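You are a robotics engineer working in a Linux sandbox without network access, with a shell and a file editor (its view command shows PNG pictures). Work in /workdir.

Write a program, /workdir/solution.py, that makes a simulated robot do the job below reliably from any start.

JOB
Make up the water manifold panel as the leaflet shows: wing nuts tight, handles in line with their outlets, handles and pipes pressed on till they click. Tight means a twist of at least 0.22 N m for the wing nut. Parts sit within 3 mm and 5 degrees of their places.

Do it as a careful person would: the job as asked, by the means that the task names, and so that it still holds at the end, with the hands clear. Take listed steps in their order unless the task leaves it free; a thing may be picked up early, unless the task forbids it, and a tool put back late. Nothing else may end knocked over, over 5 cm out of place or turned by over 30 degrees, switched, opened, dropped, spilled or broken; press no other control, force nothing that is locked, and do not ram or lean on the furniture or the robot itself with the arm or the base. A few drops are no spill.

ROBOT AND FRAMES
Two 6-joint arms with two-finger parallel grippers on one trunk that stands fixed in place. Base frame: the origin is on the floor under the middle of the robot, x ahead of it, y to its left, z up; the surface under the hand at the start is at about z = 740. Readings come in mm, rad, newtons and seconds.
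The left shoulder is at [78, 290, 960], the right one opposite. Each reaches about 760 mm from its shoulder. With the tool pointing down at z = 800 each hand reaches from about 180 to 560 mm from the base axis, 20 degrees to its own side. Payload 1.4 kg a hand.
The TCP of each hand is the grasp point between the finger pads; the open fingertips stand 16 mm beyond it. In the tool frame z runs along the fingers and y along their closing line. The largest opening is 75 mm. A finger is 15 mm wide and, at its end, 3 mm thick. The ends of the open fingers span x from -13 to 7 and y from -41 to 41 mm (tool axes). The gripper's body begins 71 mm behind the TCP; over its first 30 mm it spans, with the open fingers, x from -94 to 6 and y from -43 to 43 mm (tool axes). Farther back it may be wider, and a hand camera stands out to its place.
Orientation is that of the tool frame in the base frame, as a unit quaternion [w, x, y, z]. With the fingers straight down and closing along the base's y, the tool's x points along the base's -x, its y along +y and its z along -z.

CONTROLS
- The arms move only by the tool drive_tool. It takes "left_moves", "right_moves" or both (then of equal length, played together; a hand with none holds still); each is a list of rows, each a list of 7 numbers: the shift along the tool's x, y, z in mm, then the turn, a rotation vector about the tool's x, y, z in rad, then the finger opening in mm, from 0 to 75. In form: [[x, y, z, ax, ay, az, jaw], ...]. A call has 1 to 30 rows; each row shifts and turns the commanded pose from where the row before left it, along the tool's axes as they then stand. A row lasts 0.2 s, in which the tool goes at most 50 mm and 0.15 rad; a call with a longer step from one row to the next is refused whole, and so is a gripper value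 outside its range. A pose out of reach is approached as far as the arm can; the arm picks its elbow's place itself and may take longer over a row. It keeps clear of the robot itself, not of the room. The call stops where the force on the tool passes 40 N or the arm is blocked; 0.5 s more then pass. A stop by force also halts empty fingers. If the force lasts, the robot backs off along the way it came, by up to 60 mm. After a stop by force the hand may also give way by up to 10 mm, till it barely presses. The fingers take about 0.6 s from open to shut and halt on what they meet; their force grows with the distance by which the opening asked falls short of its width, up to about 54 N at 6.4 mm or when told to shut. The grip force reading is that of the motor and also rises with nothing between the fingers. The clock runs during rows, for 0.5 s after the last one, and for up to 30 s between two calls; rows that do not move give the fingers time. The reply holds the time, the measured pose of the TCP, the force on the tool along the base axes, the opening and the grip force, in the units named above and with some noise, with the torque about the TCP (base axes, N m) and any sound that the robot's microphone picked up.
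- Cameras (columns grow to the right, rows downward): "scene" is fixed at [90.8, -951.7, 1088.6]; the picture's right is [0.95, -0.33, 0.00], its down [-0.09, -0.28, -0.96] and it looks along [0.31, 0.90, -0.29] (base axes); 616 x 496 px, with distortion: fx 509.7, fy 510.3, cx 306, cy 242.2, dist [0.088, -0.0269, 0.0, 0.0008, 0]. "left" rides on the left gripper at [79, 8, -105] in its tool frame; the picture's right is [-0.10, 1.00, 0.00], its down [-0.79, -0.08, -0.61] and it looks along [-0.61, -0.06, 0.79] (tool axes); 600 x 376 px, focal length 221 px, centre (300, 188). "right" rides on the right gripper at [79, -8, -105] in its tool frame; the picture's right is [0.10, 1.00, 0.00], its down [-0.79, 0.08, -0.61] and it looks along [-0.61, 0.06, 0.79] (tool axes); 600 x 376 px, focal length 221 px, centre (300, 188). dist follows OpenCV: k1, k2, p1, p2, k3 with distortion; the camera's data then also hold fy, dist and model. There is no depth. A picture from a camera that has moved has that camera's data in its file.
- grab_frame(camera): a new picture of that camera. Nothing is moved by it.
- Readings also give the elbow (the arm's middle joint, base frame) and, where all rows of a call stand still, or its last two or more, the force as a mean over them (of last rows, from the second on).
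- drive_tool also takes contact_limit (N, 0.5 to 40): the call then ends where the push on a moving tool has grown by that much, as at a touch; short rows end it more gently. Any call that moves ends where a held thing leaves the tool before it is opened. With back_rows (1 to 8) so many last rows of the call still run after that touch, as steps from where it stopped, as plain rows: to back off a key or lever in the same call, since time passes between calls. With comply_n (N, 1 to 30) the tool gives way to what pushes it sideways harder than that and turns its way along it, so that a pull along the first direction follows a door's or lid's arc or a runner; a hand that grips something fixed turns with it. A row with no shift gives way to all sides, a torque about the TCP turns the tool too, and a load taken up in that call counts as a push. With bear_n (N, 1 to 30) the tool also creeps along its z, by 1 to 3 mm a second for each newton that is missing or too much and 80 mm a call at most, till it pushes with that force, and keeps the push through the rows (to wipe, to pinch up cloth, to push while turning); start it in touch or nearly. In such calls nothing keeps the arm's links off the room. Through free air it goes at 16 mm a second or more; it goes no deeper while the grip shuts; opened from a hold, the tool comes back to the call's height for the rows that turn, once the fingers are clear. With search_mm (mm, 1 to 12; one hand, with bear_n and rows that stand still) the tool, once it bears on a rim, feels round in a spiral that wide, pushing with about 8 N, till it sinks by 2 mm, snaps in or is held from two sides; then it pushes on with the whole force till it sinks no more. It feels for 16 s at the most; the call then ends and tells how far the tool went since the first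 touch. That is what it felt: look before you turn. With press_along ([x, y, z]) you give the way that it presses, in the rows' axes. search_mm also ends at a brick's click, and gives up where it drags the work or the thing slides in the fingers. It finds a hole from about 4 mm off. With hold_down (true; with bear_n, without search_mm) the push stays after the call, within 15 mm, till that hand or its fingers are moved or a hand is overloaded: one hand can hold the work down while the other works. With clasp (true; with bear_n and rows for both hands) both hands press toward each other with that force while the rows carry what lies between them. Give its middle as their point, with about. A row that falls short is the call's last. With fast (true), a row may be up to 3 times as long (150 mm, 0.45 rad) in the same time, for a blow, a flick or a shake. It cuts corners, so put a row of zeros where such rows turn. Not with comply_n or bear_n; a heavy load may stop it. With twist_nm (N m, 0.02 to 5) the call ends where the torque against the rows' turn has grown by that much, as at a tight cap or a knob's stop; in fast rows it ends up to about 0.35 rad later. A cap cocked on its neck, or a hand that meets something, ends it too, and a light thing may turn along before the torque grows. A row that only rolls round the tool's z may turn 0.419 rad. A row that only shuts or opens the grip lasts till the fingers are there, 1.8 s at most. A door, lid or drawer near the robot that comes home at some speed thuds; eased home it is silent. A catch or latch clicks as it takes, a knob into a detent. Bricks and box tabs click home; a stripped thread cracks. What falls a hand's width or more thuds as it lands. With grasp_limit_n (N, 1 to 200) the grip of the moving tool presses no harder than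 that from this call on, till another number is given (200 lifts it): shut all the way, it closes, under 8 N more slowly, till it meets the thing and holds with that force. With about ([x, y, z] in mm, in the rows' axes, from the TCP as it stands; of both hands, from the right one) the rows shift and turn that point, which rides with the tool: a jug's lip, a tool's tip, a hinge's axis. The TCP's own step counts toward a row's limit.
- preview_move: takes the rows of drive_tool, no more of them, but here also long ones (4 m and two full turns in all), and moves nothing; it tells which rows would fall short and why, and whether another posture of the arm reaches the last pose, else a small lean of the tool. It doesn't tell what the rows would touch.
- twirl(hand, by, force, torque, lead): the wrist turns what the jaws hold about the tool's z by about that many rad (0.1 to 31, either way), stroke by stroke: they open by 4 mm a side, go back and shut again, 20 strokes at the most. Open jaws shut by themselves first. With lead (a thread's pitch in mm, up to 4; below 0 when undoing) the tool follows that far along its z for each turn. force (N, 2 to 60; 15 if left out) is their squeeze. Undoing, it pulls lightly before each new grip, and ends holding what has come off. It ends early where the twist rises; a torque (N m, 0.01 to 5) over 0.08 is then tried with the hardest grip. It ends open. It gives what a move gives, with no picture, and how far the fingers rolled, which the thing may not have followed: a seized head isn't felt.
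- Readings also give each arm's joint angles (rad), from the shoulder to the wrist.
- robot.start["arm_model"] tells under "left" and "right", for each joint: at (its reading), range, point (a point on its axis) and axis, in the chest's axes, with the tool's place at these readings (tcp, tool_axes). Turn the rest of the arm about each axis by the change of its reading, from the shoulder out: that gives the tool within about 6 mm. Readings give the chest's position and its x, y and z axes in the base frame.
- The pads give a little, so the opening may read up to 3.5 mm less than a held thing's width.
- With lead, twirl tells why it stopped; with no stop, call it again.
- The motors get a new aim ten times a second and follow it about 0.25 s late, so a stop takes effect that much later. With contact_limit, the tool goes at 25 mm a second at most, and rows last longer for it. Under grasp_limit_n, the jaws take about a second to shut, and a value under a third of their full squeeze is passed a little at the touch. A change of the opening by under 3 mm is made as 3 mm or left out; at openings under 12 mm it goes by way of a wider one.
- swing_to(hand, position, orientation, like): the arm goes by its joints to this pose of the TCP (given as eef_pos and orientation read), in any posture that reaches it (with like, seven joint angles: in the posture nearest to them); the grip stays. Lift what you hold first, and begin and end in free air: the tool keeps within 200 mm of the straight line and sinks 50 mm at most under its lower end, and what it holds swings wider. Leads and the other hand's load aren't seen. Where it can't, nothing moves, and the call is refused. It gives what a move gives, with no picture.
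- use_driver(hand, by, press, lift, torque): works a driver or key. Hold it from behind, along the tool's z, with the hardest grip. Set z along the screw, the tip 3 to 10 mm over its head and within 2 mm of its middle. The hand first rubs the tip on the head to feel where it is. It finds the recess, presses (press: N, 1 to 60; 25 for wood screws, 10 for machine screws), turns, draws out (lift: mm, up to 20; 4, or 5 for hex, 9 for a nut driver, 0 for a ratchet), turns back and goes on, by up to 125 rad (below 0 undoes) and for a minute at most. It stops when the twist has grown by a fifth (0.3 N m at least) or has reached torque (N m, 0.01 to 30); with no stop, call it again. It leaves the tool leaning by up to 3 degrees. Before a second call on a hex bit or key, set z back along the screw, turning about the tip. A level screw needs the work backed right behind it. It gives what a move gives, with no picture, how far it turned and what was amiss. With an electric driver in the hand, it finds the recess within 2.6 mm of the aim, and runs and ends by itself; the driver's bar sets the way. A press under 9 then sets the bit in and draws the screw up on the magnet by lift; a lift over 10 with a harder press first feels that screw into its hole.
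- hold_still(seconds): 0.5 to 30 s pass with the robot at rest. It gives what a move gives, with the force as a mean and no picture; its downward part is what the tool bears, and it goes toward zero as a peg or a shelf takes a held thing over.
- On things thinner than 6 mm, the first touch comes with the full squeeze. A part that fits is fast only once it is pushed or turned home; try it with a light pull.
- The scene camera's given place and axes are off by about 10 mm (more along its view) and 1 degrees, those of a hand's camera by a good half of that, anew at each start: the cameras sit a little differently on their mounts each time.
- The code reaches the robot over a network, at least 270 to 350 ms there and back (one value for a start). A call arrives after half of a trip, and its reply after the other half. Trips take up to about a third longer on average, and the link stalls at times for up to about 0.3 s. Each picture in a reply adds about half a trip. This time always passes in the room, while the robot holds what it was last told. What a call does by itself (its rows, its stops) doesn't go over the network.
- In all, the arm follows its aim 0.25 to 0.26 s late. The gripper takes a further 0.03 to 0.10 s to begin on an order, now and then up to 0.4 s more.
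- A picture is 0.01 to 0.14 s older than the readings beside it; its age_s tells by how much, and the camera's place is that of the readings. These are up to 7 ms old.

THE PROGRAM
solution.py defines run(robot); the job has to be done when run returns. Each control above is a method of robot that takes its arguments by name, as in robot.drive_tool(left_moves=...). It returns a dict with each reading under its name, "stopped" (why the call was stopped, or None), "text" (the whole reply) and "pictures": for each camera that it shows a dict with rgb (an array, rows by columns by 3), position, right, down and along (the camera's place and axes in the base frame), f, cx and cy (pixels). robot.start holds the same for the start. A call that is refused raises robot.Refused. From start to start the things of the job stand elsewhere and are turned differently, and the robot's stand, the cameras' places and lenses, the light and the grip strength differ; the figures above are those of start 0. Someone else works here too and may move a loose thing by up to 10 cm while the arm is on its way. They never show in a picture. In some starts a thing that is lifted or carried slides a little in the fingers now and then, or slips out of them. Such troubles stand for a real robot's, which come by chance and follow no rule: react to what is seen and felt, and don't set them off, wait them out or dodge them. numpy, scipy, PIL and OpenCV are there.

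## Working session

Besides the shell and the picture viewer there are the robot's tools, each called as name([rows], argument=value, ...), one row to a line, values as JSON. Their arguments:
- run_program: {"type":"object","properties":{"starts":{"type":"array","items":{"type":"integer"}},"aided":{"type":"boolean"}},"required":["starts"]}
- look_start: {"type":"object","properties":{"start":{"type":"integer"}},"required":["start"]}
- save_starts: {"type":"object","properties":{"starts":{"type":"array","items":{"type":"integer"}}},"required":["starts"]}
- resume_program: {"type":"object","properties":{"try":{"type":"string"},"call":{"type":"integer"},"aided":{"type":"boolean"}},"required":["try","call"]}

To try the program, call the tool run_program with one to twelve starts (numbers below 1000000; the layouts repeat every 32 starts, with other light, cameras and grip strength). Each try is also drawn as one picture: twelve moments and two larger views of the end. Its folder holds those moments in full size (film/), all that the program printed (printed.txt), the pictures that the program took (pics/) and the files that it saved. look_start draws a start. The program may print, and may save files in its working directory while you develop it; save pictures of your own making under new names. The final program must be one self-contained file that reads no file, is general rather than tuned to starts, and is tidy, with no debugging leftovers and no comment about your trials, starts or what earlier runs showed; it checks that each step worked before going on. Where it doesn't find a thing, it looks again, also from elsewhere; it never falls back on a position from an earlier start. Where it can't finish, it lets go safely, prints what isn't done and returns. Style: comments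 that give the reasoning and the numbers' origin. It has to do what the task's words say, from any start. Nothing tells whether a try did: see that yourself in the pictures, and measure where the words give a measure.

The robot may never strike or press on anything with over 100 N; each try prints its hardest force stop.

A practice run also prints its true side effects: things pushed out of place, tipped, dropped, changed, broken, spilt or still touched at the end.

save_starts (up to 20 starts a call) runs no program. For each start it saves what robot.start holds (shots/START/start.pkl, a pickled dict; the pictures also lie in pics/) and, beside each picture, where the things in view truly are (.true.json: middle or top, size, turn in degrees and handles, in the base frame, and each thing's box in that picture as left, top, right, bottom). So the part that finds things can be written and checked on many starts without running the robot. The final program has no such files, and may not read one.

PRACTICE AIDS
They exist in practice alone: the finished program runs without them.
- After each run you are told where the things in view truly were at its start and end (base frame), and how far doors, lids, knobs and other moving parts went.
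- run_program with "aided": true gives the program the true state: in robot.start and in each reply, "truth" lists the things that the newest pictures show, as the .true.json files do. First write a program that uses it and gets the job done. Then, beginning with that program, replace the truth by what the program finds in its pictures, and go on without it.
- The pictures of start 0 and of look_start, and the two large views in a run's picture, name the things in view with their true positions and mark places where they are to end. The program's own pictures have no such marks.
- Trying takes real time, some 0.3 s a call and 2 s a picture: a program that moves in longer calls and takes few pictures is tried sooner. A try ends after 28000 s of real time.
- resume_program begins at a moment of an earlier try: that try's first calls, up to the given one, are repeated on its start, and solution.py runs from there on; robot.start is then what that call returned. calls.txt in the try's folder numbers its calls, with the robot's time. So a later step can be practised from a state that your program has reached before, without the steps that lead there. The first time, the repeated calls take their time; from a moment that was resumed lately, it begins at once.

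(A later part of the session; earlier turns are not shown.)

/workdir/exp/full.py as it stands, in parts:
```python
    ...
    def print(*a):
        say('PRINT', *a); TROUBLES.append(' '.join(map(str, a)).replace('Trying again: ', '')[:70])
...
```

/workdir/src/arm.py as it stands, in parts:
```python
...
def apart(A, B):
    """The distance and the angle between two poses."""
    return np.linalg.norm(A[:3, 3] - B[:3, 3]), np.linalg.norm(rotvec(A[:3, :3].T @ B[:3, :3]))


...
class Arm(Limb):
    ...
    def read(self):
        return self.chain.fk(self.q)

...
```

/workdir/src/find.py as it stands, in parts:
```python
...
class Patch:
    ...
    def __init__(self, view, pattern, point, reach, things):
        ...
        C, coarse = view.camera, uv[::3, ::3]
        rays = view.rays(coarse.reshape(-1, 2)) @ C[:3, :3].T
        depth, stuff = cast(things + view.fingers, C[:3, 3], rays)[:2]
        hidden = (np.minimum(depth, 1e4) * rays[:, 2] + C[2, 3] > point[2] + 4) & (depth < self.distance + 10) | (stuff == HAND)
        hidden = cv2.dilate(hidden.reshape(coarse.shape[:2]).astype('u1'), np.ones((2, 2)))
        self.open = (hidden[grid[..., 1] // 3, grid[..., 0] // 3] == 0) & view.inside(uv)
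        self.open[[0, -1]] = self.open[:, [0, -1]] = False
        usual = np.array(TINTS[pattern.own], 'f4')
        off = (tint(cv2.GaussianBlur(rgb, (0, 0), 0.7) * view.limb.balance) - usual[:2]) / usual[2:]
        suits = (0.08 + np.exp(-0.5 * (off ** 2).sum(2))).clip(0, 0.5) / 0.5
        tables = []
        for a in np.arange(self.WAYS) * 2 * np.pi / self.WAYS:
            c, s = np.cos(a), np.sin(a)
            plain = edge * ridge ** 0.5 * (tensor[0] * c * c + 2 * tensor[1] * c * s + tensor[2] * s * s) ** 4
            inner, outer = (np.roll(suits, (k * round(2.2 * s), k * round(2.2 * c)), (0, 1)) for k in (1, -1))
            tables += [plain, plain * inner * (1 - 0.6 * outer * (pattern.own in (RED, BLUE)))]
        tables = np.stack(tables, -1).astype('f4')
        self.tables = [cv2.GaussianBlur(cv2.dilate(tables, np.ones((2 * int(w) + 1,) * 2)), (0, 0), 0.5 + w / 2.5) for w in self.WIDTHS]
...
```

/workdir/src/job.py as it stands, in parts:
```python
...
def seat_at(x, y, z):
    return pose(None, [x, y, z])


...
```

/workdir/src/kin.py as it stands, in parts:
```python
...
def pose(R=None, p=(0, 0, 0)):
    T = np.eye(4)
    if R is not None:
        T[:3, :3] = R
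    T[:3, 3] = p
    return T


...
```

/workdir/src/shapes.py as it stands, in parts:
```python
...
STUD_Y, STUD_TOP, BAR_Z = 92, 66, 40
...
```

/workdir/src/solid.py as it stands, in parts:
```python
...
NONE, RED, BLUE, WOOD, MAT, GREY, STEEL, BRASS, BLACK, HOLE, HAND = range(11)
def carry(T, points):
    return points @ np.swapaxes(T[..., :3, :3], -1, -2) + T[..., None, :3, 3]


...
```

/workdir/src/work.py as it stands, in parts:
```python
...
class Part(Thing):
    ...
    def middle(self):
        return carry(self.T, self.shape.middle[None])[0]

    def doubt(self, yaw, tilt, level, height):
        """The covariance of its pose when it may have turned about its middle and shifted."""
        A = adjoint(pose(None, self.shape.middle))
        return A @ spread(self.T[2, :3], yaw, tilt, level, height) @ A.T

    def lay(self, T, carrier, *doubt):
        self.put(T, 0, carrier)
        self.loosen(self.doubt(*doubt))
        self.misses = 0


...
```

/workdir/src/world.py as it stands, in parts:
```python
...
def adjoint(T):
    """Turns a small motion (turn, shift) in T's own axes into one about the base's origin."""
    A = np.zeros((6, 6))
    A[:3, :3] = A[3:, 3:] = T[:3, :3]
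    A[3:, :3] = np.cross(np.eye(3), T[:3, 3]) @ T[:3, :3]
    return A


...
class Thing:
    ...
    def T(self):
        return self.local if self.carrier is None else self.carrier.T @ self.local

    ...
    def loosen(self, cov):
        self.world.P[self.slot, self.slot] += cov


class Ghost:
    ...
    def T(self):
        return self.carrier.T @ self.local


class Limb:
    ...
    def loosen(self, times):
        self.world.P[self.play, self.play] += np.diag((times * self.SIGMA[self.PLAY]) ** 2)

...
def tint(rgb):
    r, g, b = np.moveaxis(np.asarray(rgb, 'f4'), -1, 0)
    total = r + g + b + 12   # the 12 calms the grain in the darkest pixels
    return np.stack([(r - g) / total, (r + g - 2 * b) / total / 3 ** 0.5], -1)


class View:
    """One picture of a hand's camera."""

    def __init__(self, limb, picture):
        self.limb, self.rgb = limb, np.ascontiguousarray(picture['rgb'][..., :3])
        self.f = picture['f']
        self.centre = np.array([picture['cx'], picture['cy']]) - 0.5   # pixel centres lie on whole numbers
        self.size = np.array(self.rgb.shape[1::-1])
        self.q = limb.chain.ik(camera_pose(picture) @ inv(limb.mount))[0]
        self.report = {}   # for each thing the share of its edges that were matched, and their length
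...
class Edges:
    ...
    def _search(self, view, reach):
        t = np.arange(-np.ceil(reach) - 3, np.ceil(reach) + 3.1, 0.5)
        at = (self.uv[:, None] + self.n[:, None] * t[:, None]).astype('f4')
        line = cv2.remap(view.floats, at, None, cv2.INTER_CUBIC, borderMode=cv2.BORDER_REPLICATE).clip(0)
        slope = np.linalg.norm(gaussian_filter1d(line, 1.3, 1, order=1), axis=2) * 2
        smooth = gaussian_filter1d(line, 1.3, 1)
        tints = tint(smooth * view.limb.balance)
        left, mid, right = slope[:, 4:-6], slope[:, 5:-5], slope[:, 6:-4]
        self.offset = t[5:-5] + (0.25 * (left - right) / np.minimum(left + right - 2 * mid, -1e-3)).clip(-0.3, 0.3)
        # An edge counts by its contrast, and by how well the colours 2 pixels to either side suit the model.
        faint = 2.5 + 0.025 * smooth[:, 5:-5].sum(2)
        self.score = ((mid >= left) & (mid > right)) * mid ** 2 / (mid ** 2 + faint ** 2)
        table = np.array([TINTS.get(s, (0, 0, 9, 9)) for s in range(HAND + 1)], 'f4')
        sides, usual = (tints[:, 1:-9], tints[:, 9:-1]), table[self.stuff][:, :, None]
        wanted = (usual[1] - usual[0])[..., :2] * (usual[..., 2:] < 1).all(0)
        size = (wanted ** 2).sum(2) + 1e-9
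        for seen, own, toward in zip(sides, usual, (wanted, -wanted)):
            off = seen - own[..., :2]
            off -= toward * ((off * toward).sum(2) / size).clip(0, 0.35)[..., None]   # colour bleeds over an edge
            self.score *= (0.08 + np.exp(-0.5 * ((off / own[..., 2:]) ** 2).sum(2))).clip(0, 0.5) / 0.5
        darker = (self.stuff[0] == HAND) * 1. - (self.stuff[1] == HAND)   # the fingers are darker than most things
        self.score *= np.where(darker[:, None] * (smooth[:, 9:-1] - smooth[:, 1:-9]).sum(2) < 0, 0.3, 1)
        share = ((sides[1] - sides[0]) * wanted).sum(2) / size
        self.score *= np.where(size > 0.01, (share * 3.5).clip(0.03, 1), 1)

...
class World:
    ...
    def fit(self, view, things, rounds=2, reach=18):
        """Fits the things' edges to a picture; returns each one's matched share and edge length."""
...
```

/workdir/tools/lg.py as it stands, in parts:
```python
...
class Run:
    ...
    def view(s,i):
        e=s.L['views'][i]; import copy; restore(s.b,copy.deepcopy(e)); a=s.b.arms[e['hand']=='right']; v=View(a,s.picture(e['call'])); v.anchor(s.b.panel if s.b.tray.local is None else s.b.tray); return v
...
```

View /workdir/view/a.png

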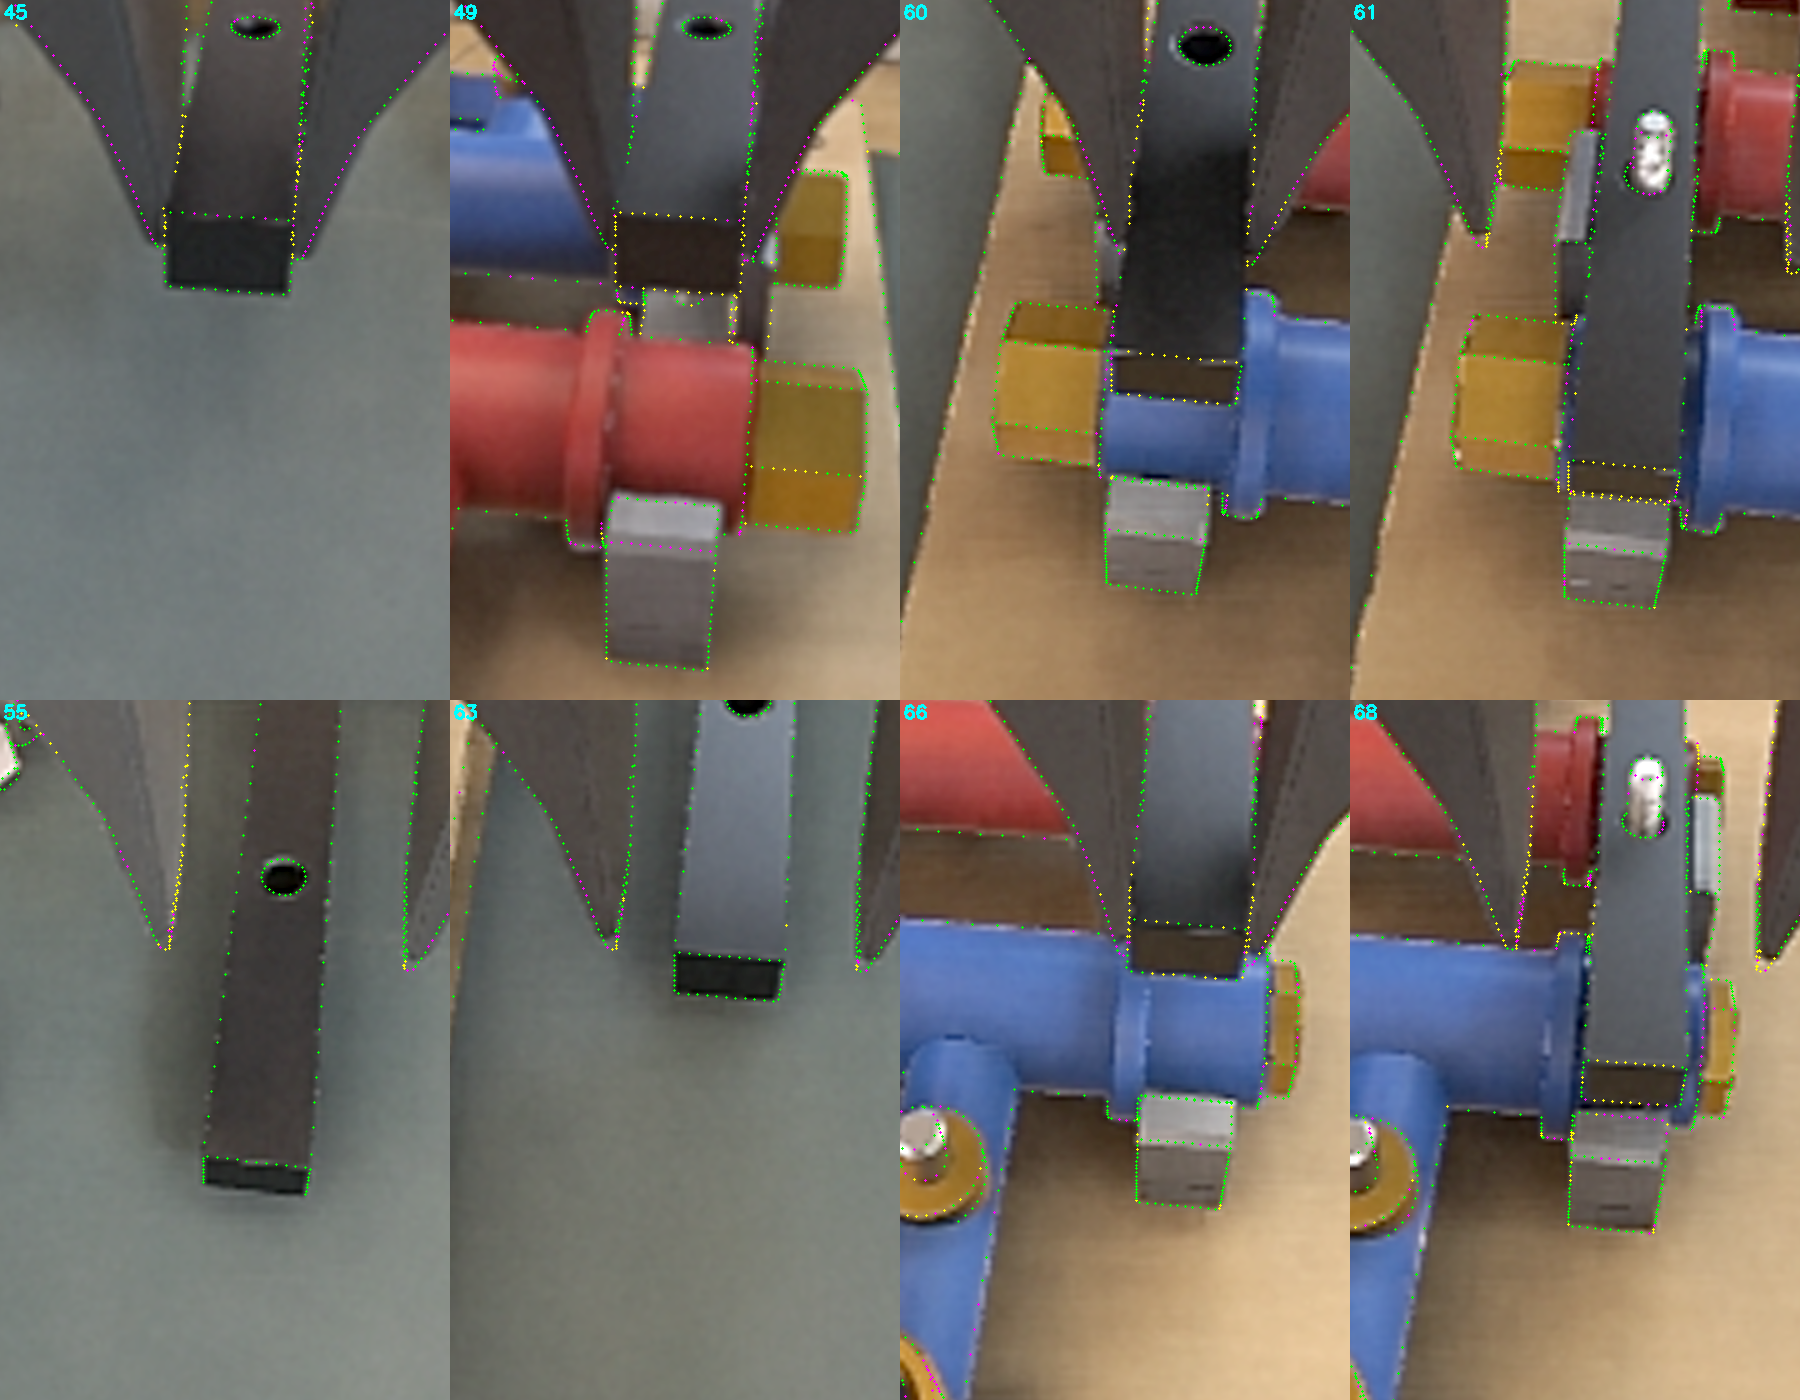

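```bash
cd /workdir && python3 - <<'E'
s=open('src/world.py').read()
s=s.replace("""class View:
""","""def gloom(rgb):
    \"\"\"From 0 to 1: how far a pixel may be black stuff whatever its tint, as that mirrors what is near.\"\"\"
    return 1 / (1 + (rgb.sum(-1, keepdims=True) / 150) ** 2)


class View:
""",1)
s=s.replace("""        for seen, own, toward in zip(sides, usual, (wanted, -wanted)):
            off = seen - own[..., :2]
""","""        dark = gloom(smooth)
        for seen, own, toward, stuff, dim in zip(sides, usual, (wanted, -wanted), self.stuff, (dark[:, 1:-9], dark[:, 9:-1])):
            off = (seen - own[..., :2]) * (1 - dim * (stuff == BLACK)[:, None, None])
""")
open('src/world.py','w').write(s)
s=open('src/find.py').read()
s=s.replace("""        off = (tint(cv2.GaussianBlur(rgb, (0, 0), 0.7) * view.limb.balance) - usual[:2]) / usual[2:]
""","""        rgb = cv2.GaussianBlur(rgb, (0, 0), 0.7)
        off = (tint(rgb * view.limb.balance) - usual[:2]) / usual[2:] * (1 - gloom(rgb) * (pattern.own == BLACK))
""")
open('src/find.py','w').write(s)
E
cat > /tmp/t_bar.py <<'E'
exec(open('/workdir/tools/lg.py').read().split("if __name__")[0])
def test(a,i,prev,seat=False):
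    b=a.b; v=a.view(prev); arm=v.limb; part=arm.held; old=part.local.copy()
    v=a.view(i); out=[]; res=[]
    for rep in range(3):
        v=a.view(i); b.world.P[:]=0
        if seat:
            S=seat_at(0,np.sign((inv(b.panel.T)@part.T)[1,3])*STUD_Y,BAR_Z); k=min(part.kind.same,key=lambda k:apart(b.panel.T@S@k,part.T)[1]); part.lay(b.panel.T@S@k,b.panel,0.02,0.02,0.7,.7); cov=part.doubt(0.08, 0.05, 2.5, 1)
        else:
            part.local=old.copy(); A=adjoint(inv(part.local) @ pose(None, [0, 0, 8])); cov=A @ np.diag(np.array([0.04, 0.2, 0.06, 3.5, 0.4, 3.5]) ** 2) @ A.T; part.loosen(cov/400)
        T0=part.T; r=b.world.fit(v,[part]); T1=part.T
        part.loosen(cov); r2=b.world.fit(v,[part],3)
        res.append('%.2f>%.2f d%.1f t%.1f'%(r[part][0],r2[part][0],np.linalg.norm(carry(T0,part.shape.middle[None])-part.middle),np.degrees(apart(T0,part.T)[1])))
    print(a.dir[-8:],i,res)
a=Run('020_start28')
for i in 40,41,42,43: test(a,i,39)
a=Run('020_start5')
for i in 46,47,48,49: test(a,i,45)
test(a,50,49,True)
a=Run('020_start2/../020_start2')
for i in 58,59,60: test(a,i,57)
test(a,61,60,True)
for i in 65,66,67: test(a,i,64)
test(a,68,67,True)
E
OMP_NUM_THREADS=1 python3 /tmp/t_bar.py
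```

```text
_start28 40 ['0.84>0.90 d2.9 t1.1', '0.84>0.90 d2.9 t1.2', '0.84>0.90 d2.9 t1.1']
_start28 41 ['0.84>0.85 d1.2 t0.4', '0.84>0.85 d1.2 t0.4', '0.84>0.85 d1.2 t0.3']
_start28 42 ['0.80>0.85 d2.3 t0.6', '0.80>0.85 d2.3 t0.6', '0.80>0.85 d2.3 t0.6']
_start28 43 ['0.81>0.82 d0.8 t0.6', '0.81>0.82 d0.8 t0.6', '0.81>0.83 d0.9 t0.6']
0_start5 46 ['0.83>0.83 d1.3 t0.9', '0.83>0.81 d1.3 t0.9', '0.83>0.81 d1.3 t0.9']
0_start5 47 ['0.84>0.84 d0.2 t0.3', '0.84>0.84 d0.2 t0.3', '0.84>0.84 d0.2 t0.3']
0_start5 48 ['0.79>0.78 d0.3 t0.5', '0.79>0.78 d0.3 t0.5', '0.79>0.78 d0.3 t0.5']
0_start5 49 ['0.75>0.75 d0.3 t0.5', '0.75>0.75 d0.3 t0.5', '0.75>0.74 d0.3 t0.6']
0_start5 50 ['0.85>0.84 d1.3 t0.9', '0.85>0.84 d1.3 t0.9', '0.85>0.84 d1.3 t0.9']
0_start2 58 ['0.89>0.92 d1.1 t1.6', '0.89>0.92 d1.1 t1.6', '0.89>0.92 d1.1 t1.6']
0_start2 59 ['0.88>0.85 d1.4 t1.8', '0.88>0.85 d1.4 t1.8', '0.88>0.84 d1.4 t1.8']
0_start2 60 ['0.85>0.82 d0.3 t1.5', '0.85>0.82 d0.2 t1.5', '0.85>0.83 d0.2 t1.5']
0_start2 61 ['0.87>0.88 d0.7 t2.4', '0.87>0.88 d0.7 t2.4', '0.87>0.88 d0.7 t2.4']
0_start2 65 ['0.86>0.88 d4.8 t4.0', '0.86>0.97 d2.5 t2.4', '0.86>0.88 d4.8 t4.0']
0_start2 66 ['0.89>0.86 d0.7 t1.4', '0.89>0.94 d3.1 t3.8', '0.89>0.89 d0.7 t1.4']
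0_start2 67 ['0.94>0.94 d1.7 t2.0', '0.94>0.94 d1.8 t2.0', '0.94>0.94 d1.8 t2.0']
0_start2 68 ['0.90>0.89 d0.3 t1.5', '0.89>0.92 d0.3 t1.5', '0.89>0.89 d0.3 t1.5']
```

```bash
cd /workdir && grep STROKE runs/020_start0/trace.txt | cut -c1-130; cat src/solid.py | sed -n 45,101p
```

```text
[251 770s] STROKE r w15 d8 lean 10 plan 2.97 2.96 False z 58.0 F [-10.9, -5.5, -3.6] M [0.14, -0.26, 0.08]
[259 801s] STROKE r w15 d8 lean 10 plan 3.24 3.24 False z 57.5 F [-2.6, -4.2, 0.3] M [0.17, -0.14, 0.11]
[268 828s] STROKE r w15 d8 lean 10 plan 3.11 3.10 False z 57.0 F [-6.2, -6.1, 0.5] M [-0.03, -0.01, 0.08]
[277 868s] STROKE r w15 d8 lean 10 plan 3.11 3.10 False z 56.6 F [-7.0, -5.3, 0.4] M [-0.08, -0.08, 0.11]
[286 916s] STROKE r w15 d8 lean 10 plan 3.11 3.10 False z 56.1 F [-8.6, -8.0, 0.2] M [0.19, -0.2, 0.1]
[295 955s] STROKE r w15 d8 lean 10 plan 3.11 3.10 False z 55.6 F [-5.6, -4.0, -0.1] M [-0.04, -0.03, 0.1]
[304 1005s] STROKE r w15 d8 lean 10 plan 3.11 3.10 False z 55.2 F [6.6, 2.9, 2.5] M [0.06, -0.07, 0.08]
[313 1044s] STROKE r w15 d8 lean 10 plan 3.24 3.24 False z 54.8 F [-0.2, -1.5, 0.0] M [-0.05, 0.16, 0.11]
[322 1085s] STROKE r w15 d11 lean 10 plan 3.11 3.10 False z 54.3 F [-4.3, -2.9, -1.6] M [-0.06, -0.11, 0.08]
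[331 1138s] STROKE r w15 d11 lean 10 plan 3.11 3.09 False z 53.8 F [-4.0, -3.6, -0.1] M [0.05, -0.07, 0.13]
[340 1190s] STROKE r w15 d11 lean 10 plan 3.24 3.23 False z 53.3 F [-9.1, -6.6, -0.2] M [-0.05, -0.15, 0.11]
[349 1240s] STROKE r w15 d11 lean 10 plan 3.11 3.09 False z 52.8 F [-1.9, -2.6, 0.2] M [-0.1, 0.15, 0.15]
[358 1278s] STROKE r w15 d11 lean 10 plan 3.11 0.87 True z 52.6 F [-1.0, 0.1, -0.2] M [-0.02, -0.08, -0.17]
[366 1316s] STROKE r w38 d8 lean 10 plan 3.24 3.08 False z 52.1 F [0.3, -0.5, -0.4] M [-0.03, -0.05, -0.11]
[375 1355s] STROKE r w38 d8 lean 10 plan 3.24 1.15 False z 51.8 F [-8.4, -2.7, -3.6] M [-0.03, -0.04, -0.31]


def rod(stuff, axis, middle, radius, low, high, taper=1.0, sides=20, phase=0.0):
    a = (np.arange(sides) + phase) * 2 * np.pi / sides
    return prism(stuff, axis, middle + radius * np.c_[np.cos(a), np.sin(a)], low, high, taper)


class Shape:
    """Solids that move together."""

    def __init__(self, solids):
        self.solids = solids
        self.stuff = np.array([s.stuff for s in solids])
        most = max(len(s.offsets) for s in solids)
        self.normals = np.array([np.resize(s.normals, (most, 3)) for s in solids])
        self.offsets = np.array([np.resize(s.offsets, most) for s in solids])
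        self.bounds = np.array([[s.corners.min(0), s.corners.max(0)] for s in solids])
        self.corners = np.vstack([s.corners for s in solids])
        self.middle = (self.corners.min(0) + self.corners.max(0)) / 2
        self.radius = np.linalg.norm(self.corners - self.middle, axis=1).max()
        self.edges = np.vstack([s.edges for s in solids])
        spaced = np.vstack([self.corners, self.edges[:, 0]])
        self.points = spaced[np.unique(np.rint(spaced / (3 + self.radius / 12)), axis=0, return_index=True)[1]]
        self.hull = self.corners[ConvexHull(self.corners).vertices]
        self.sharp = (self.edges[:, 2] * self.edges[:, 3]).sum(1) < 0.8

    def depth(self, p, margin):
        """How deep each point lies in the shape, or less than 0 outside it; exact within the margin."""
        flat = p.reshape(-1, 3)
        depth = np.full(len(flat), -float(margin))
        close = np.nonzero(np.linalg.norm(flat - self.middle, axis=1) < self.radius + margin)[0]
        for solid, (low, high) in zip(self.solids, self.bounds):
            near = close[((flat[close] > low - margin) & (flat[close] < high + margin)).all(1)]
            depth[near] = np.maximum(depth[near], (solid.offsets - flat[near] @ solid.normals.T).min(1))
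        return depth.reshape(p.shape[:-1])

    def outline(self, eye):
        """The edge samples that can show from the eye: silhouettes and sharp creases."""
        facing = np.einsum('nij,nj->ni', self.edges[:, 2:], eye - self.edges[:, 0]) > 0
        return np.nonzero((facing[:, 0] != facing[:, 1]) | (facing[:, 0] & self.sharp))[0]

    def cast(self, eye, rays):
        """Distance, stuff and normal where each unit ray first meets the shape."""
        depth, stuff, normal = np.full(len(rays), np.inf), np.zeros(len(rays), int), np.zeros_like(rays)
        to = self.middle - eye
        near = np.nonzero(to @ to - (rays @ to) ** 2 < self.radius ** 2)[0]
        slab = (self.bounds - eye).astype('f4').transpose(1, 2, 0)[..., None] / (rays[near].T[:, None] + 1e-9).astype('f4')
        k, r = np.nonzero(np.minimum(*slab).max(0) <= np.maximum(*slab).min(0))
        r = near[r]
        slope = np.einsum('nij,nj->ni', self.normals[k], rays[r]) + 1e-12
        t = (self.offsets - self.normals @ eye)[k] / slope
        entry = np.where(slope < 0, t, 0)
        face, entry = entry.argmax(1), entry.max(1)
        hit = np.nonzero((entry > 0) & (entry <= np.where(slope > 0, t, np.inf).min(1)))[0]
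        hit = hit[np.argsort(-entry[hit])]   # the nearest is written last
        depth[r[hit]], stuff[r[hit]], normal[r[hit]] = entry[hit], self.stuff[k[hit]], self.normals[k[hit], face[hit]]
        return depth, stuff, normal
```

```bash
cd /workdir; wc -l src/*.py exp/debug.py exp/full.py tools/*.py
```

```text
   205 src/arm.py
   228 src/find.py
   169 src/hands.py
    11 src/head.py
   212 src/job.py
   100 src/kin.py
   194 src/plan.py
   101 src/shapes.py
   101 src/solid.py
    90 src/space.py
   313 src/work.py
   452 src/world.py
    73 exp/debug.py
    59 exp/full.py
    25 tools/closefit.py
    11 tools/crops.py
    18 tools/leads.py
    32 tools/lg.py
     9 tools/ls_truth.py
    53 tools/off.py
    24 tools/ortho.py
    58 tools/plantest.py
    64 tools/refine.py
    57 tools/sfm.py
    86 tools/shapefit.py
    32 tools/shapes0.py
    13 tools/tab.py
  2790 total
```

```bash
cd /workdir; cat src/head.py src/kin.py src/solid.py
```

```text
from contextlib import suppress

import cv2
import numpy as np
from numpy.linalg import inv
from scipy.linalg import block_diag
from scipy.ndimage import gaussian_filter1d, maximum_filter1d
from scipy.spatial import ConvexHull
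from scipy.spatial.transform import Rotation as Rot

DICE = np.random.default_rng(1)   # for the searches that go by random trials


def unit(v):
    v = np.asarray(v, float)
    return v / np.linalg.norm(v, axis=-1, keepdims=True)


def rot(v):
    return Rot.from_rotvec(np.asarray(v, float)).as_matrix()


def rotvec(R):
    return Rot.from_matrix(R).as_rotvec()


def pose(R=None, p=(0, 0, 0)):
    T = np.eye(4)
    if R is not None:
        T[:3, :3] = R
    T[:3, 3] = p
    return T


def read_pose(r, hand):
    w, x, y, z = r[hand + '_orientation']
    return pose(Rot.from_quat([x, y, z, w]).as_matrix(), r[hand + '_eef_pos'])


DOWN = np.diag([-1., 1, -1])
UP = np.array([0., 0, 1])


def spin(axis, angle):
    """Rotation matrices about one unit axis (Rodrigues), for any shape of angles."""
    K = np.cross(np.eye(3), axis)
    a = np.asarray(angle, float)[..., None, None]
    return np.eye(3) + np.sin(a) * K + (1 - np.cos(a)) * (K @ K)


class Chain:
    """One arm's nominal kinematics, from robot.start['arm_model']."""
    REAL = [0, 1, 3, 4, 5, 6]   # the model's third joint has no range

    def __init__(self, start, hand):
        m = start['arm_model'][hand]
        chest = np.array(start['chest position'], float)
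        self.at = np.array(m['at'])[self.REAL]
        self.lo, self.hi = np.array(m['range'])[self.REAL].T
        self.point = np.array(m['point'])[self.REAL] + chest
        self.axis = unit(np.array(m['axis'])[self.REAL])
        self.home = pose(Rot.from_matrix(np.array(m['tool_axes']).T).as_matrix(), m['tcp'] + chest)
        P, A = self.point, self.axis
        wrist = P[5] + A[5] * ((P[4] - P[5]) @ A[5])
        self.wrist = (inv(self.home) @ np.append(wrist, 1))[:3]
        self.links = np.linalg.norm([P[2] - P[1], P[3] - P[2], wrist - P[3]], axis=1)
        self.shoulder = np.linalg.norm((P[1] - P[0])[:2]), P[1, 2]
        radial = np.cross(A[1], UP)
        self.sense = np.sign([A[0, 2], 1, 1, 1, A[4] @ radial, A[5] @ self.home[:3, 2]])
        self.zero = self.at - self.sense * self._angles(self.home)[0]

    def frames(self, q):
        """The motion of each link from the model's posture, for joint angles (..., 6)."""
        q = np.asarray(q, float)
        T, out = np.eye(4), []
        for j in range(6):
            S = np.zeros(q.shape[:-1] + (4, 4))
            S[..., :3, :3] = R = spin(self.axis[j], q[..., j] - self.at[j])
            S[..., :3, 3] = self.point[j] - R @ self.point[j]
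            S[..., 3, 3] = 1
            T = T @ S
            out.append(T)
        return out

    def fk(self, q):
        return self.frames(q)[-1] @ self.home

    def _angles(self, T):
        R, p = T[..., :3, :3], T[..., :3, 3]
        w = p + R @ self.wrist - self.point[0] * [1, 1, 0]
        az = np.arctan2(w[..., 1], w[..., 0])
        out = np.stack([np.cos(az), np.sin(az), 0 * az], -1)
        side = np.cross(UP, out)
        sx, sy, sz = np.moveaxis(np.einsum('...i,...ij->...j', side, R), -1, 0)
        pitch = np.pi - np.arctan2((R[..., 2] * out).sum(-1), -R[..., 2, 2])
        a, b, c = self.links
        r = np.hypot(w[..., 0], w[..., 1]) - self.shoulder[0] - c * np.sin(pitch)
        h = w[..., 2] - self.shoulder[1] - c * np.cos(pitch)
        span = np.hypot(r, h)
        bend = np.arccos(np.clip((span ** 2 - a * a - b * b) / (2 * a * b), -1, 1))
        lift = np.arctan2(r, h) - np.arctan2(b * np.sin(bend), a + b * np.cos(bend))
        q = [az, lift, bend, pitch - lift - bend, np.arcsin(np.clip(sz, -1, 1)), np.arctan2(sx, sy)]
        return np.stack(q, -1), a + b - span

    def ik(self, T):
        """Joint angles for tool poses (..., 4, 4), and the room left to the nearest limit in rad.

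        The stretched elbow counts as a limit, at 100 mm of spare reach to the radian."""
        q, spare = self._angles(T)
        q = self.zero + self.sense * q
        return q, np.minimum(np.minimum(q - self.lo, self.hi - q).min(-1), spare / 100)


# ---------------------------------------------------------------- solids

NONE, RED, BLUE, WOOD, MAT, GREY, STEEL, BRASS, BLACK, HOLE, HAND = range(11)


def carry(T, points):
    return points @ np.swapaxes(T[..., :3, :3], -1, -2) + T[..., None, :3, 3]


class Solid:
    """A convex solid between two rings of corners."""
    SPACING = 1.5   # mm between edge samples: about two pixels at the fingertips

    def __init__(self, stuff, lower, upper):
        self.stuff = stuff
        a, b = np.array(lower, float), np.array(upper, float)
        self.corners = np.vstack([a, b])
        n = len(a)
        a2, b2 = np.roll(a, -1, 0), np.roll(b, -1, 0)
        normals = unit(np.vstack([np.cross(b2 - a, b - a2), np.cross(a, a2).sum(0), np.cross(b, b2).sum(0)]))
        on_face = np.vstack([a, a[0], b[0]])
        self.normals = normals * np.sign(((on_face - self.corners.mean(0)) * normals).sum(1))[:, None]
        self.offsets = (self.normals * on_face).sum(1)
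        edges = []
        for i in range(n):
            for p, q, other in ((a[i], a2[i], n), (b[i], b2[i], n + 1), (a[i], b[i], (i - 1) % n)):
                length = np.linalg.norm(q - p)
                count = int(np.ceil(min(length / self.SPACING, 8 + length / 6) - 0.37)) or 1
                for t in (np.arange(count) + 0.5) / count:
                    edges.append([p + t * (q - p), (q - p) / count, self.normals[i], self.normals[other]])
        self.edges = np.array(edges)


def prism(stuff, axis, outline, low, high, taper=1.0):
    """An outline in the plane of the two other axes, drawn out along one axis."""
    outline = np.array(outline, float)
    top = outline.mean(0) + (outline - outline.mean(0)) * taper
    return Solid(stuff, np.insert(outline, axis, low, 1), np.insert(top, axis, high, 1))


def box(stuff, x0, x1, y0, y1, z0, z1):
    return prism(stuff, 2, [(x0, y0), (x1, y0), (x1, y1), (x0, y1)], z0, z1)


def rod(stuff, axis, middle, radius, low, high, taper=1.0, sides=20, phase=0.0):
    a = (np.arange(sides) + phase) * 2 * np.pi / sides
    return prism(stuff, axis, middle + radius * np.c_[np.cos(a), np.sin(a)], low, high, taper)


class Shape:
    """Solids that move together."""

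    def __init__(self, solids):
        self.solids = solids
        self.stuff = np.array([s.stuff for s in solids])
        most = max(len(s.offsets) for s in solids)
        self.normals = np.array([np.resize(s.normals, (most, 3)) for s in solids])
        self.offsets = np.array([np.resize(s.offsets, most) for s in solids])
        self.bounds = np.array([[s.corners.min(0), s.corners.max(0)] for s in solids])
        self.corners = np.vstack([s.corners for s in solids])
        self.middle = (self.corners.min(0) + self.corners.max(0)) / 2
        self.radius = np.linalg.norm(self.corners - self.middle, axis=1).max()
        self.edges = np.vstack([s.edges for s in solids])
        spaced = np.vstack([self.corners, self.edges[:, 0]])
        self.points = spaced[np.unique(np.rint(spaced / (3 + self.radius / 12)), axis=0, return_index=True)[1]]
        self.hull = self.corners[ConvexHull(self.corners).vertices]
        self.sharp = (self.edges[:, 2] * self.edges[:, 3]).sum(1) < 0.8

    def depth(self, p, margin):
        """How deep each point lies in the shape, or less than 0 outside it; exact within the margin."""
        flat = p.reshape(-1, 3)
        depth = np.full(len(flat), -float(margin))
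        close = np.nonzero(np.linalg.norm(flat - self.middle, axis=1) < self.radius + margin)[0]
        for solid, (low, high) in zip(self.solids, self.bounds):
            near = close[((flat[close] > low - margin) & (flat[close] < high + margin)).all(1)]
            depth[near] = np.maximum(depth[near], (solid.offsets - flat[near] @ solid.normals.T).min(1))
        return depth.reshape(p.shape[:-1])

    def outline(self, eye):
        """The edge samples that can show from the eye: silhouettes and sharp creases."""
        facing = np.einsum('nij,nj->ni', self.edges[:, 2:], eye - self.edges[:, 0]) > 0
        return np.nonzero((facing[:, 0] != facing[:, 1]) | (facing[:, 0] & self.sharp))[0]

    def cast(self, eye, rays):
        """Distance, stuff and normal where each unit ray first meets the shape."""
        depth, stuff, normal = np.full(len(rays), np.inf), np.zeros(len(rays), int), np.zeros_like(rays)
        to = self.middle - eye
        near = np.nonzero(to @ to - (rays @ to) ** 2 < self.radius ** 2)[0]
        slab = (self.bounds - eye).astype('f4').transpose(1, 2, 0)[..., None] / (rays[near].T[:, None] + 1e-9).astype('f4')
        k, r = np.nonzero(np.minimum(*slab).max(0) <= np.maximum(*slab).min(0))
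        r = near[r]
        slope = np.einsum('nij,nj->ni', self.normals[k], rays[r]) + 1e-12
        t = (self.offsets - self.normals @ eye)[k] / slope
        entry = np.where(slope < 0, t, 0)
        face, entry = entry.argmax(1), entry.max(1)
        hit = np.nonzero((entry > 0) & (entry <= np.where(slope > 0, t, np.inf).min(1)))[0]
        hit = hit[np.argsort(-entry[hit])]   # the nearest is written last
        depth[r[hit]], stuff[r[hit]], normal[r[hit]] = entry[hit], self.stuff[k[hit]], self.normals[k[hit], face[hit]]
        return depth, stuff, normal
```

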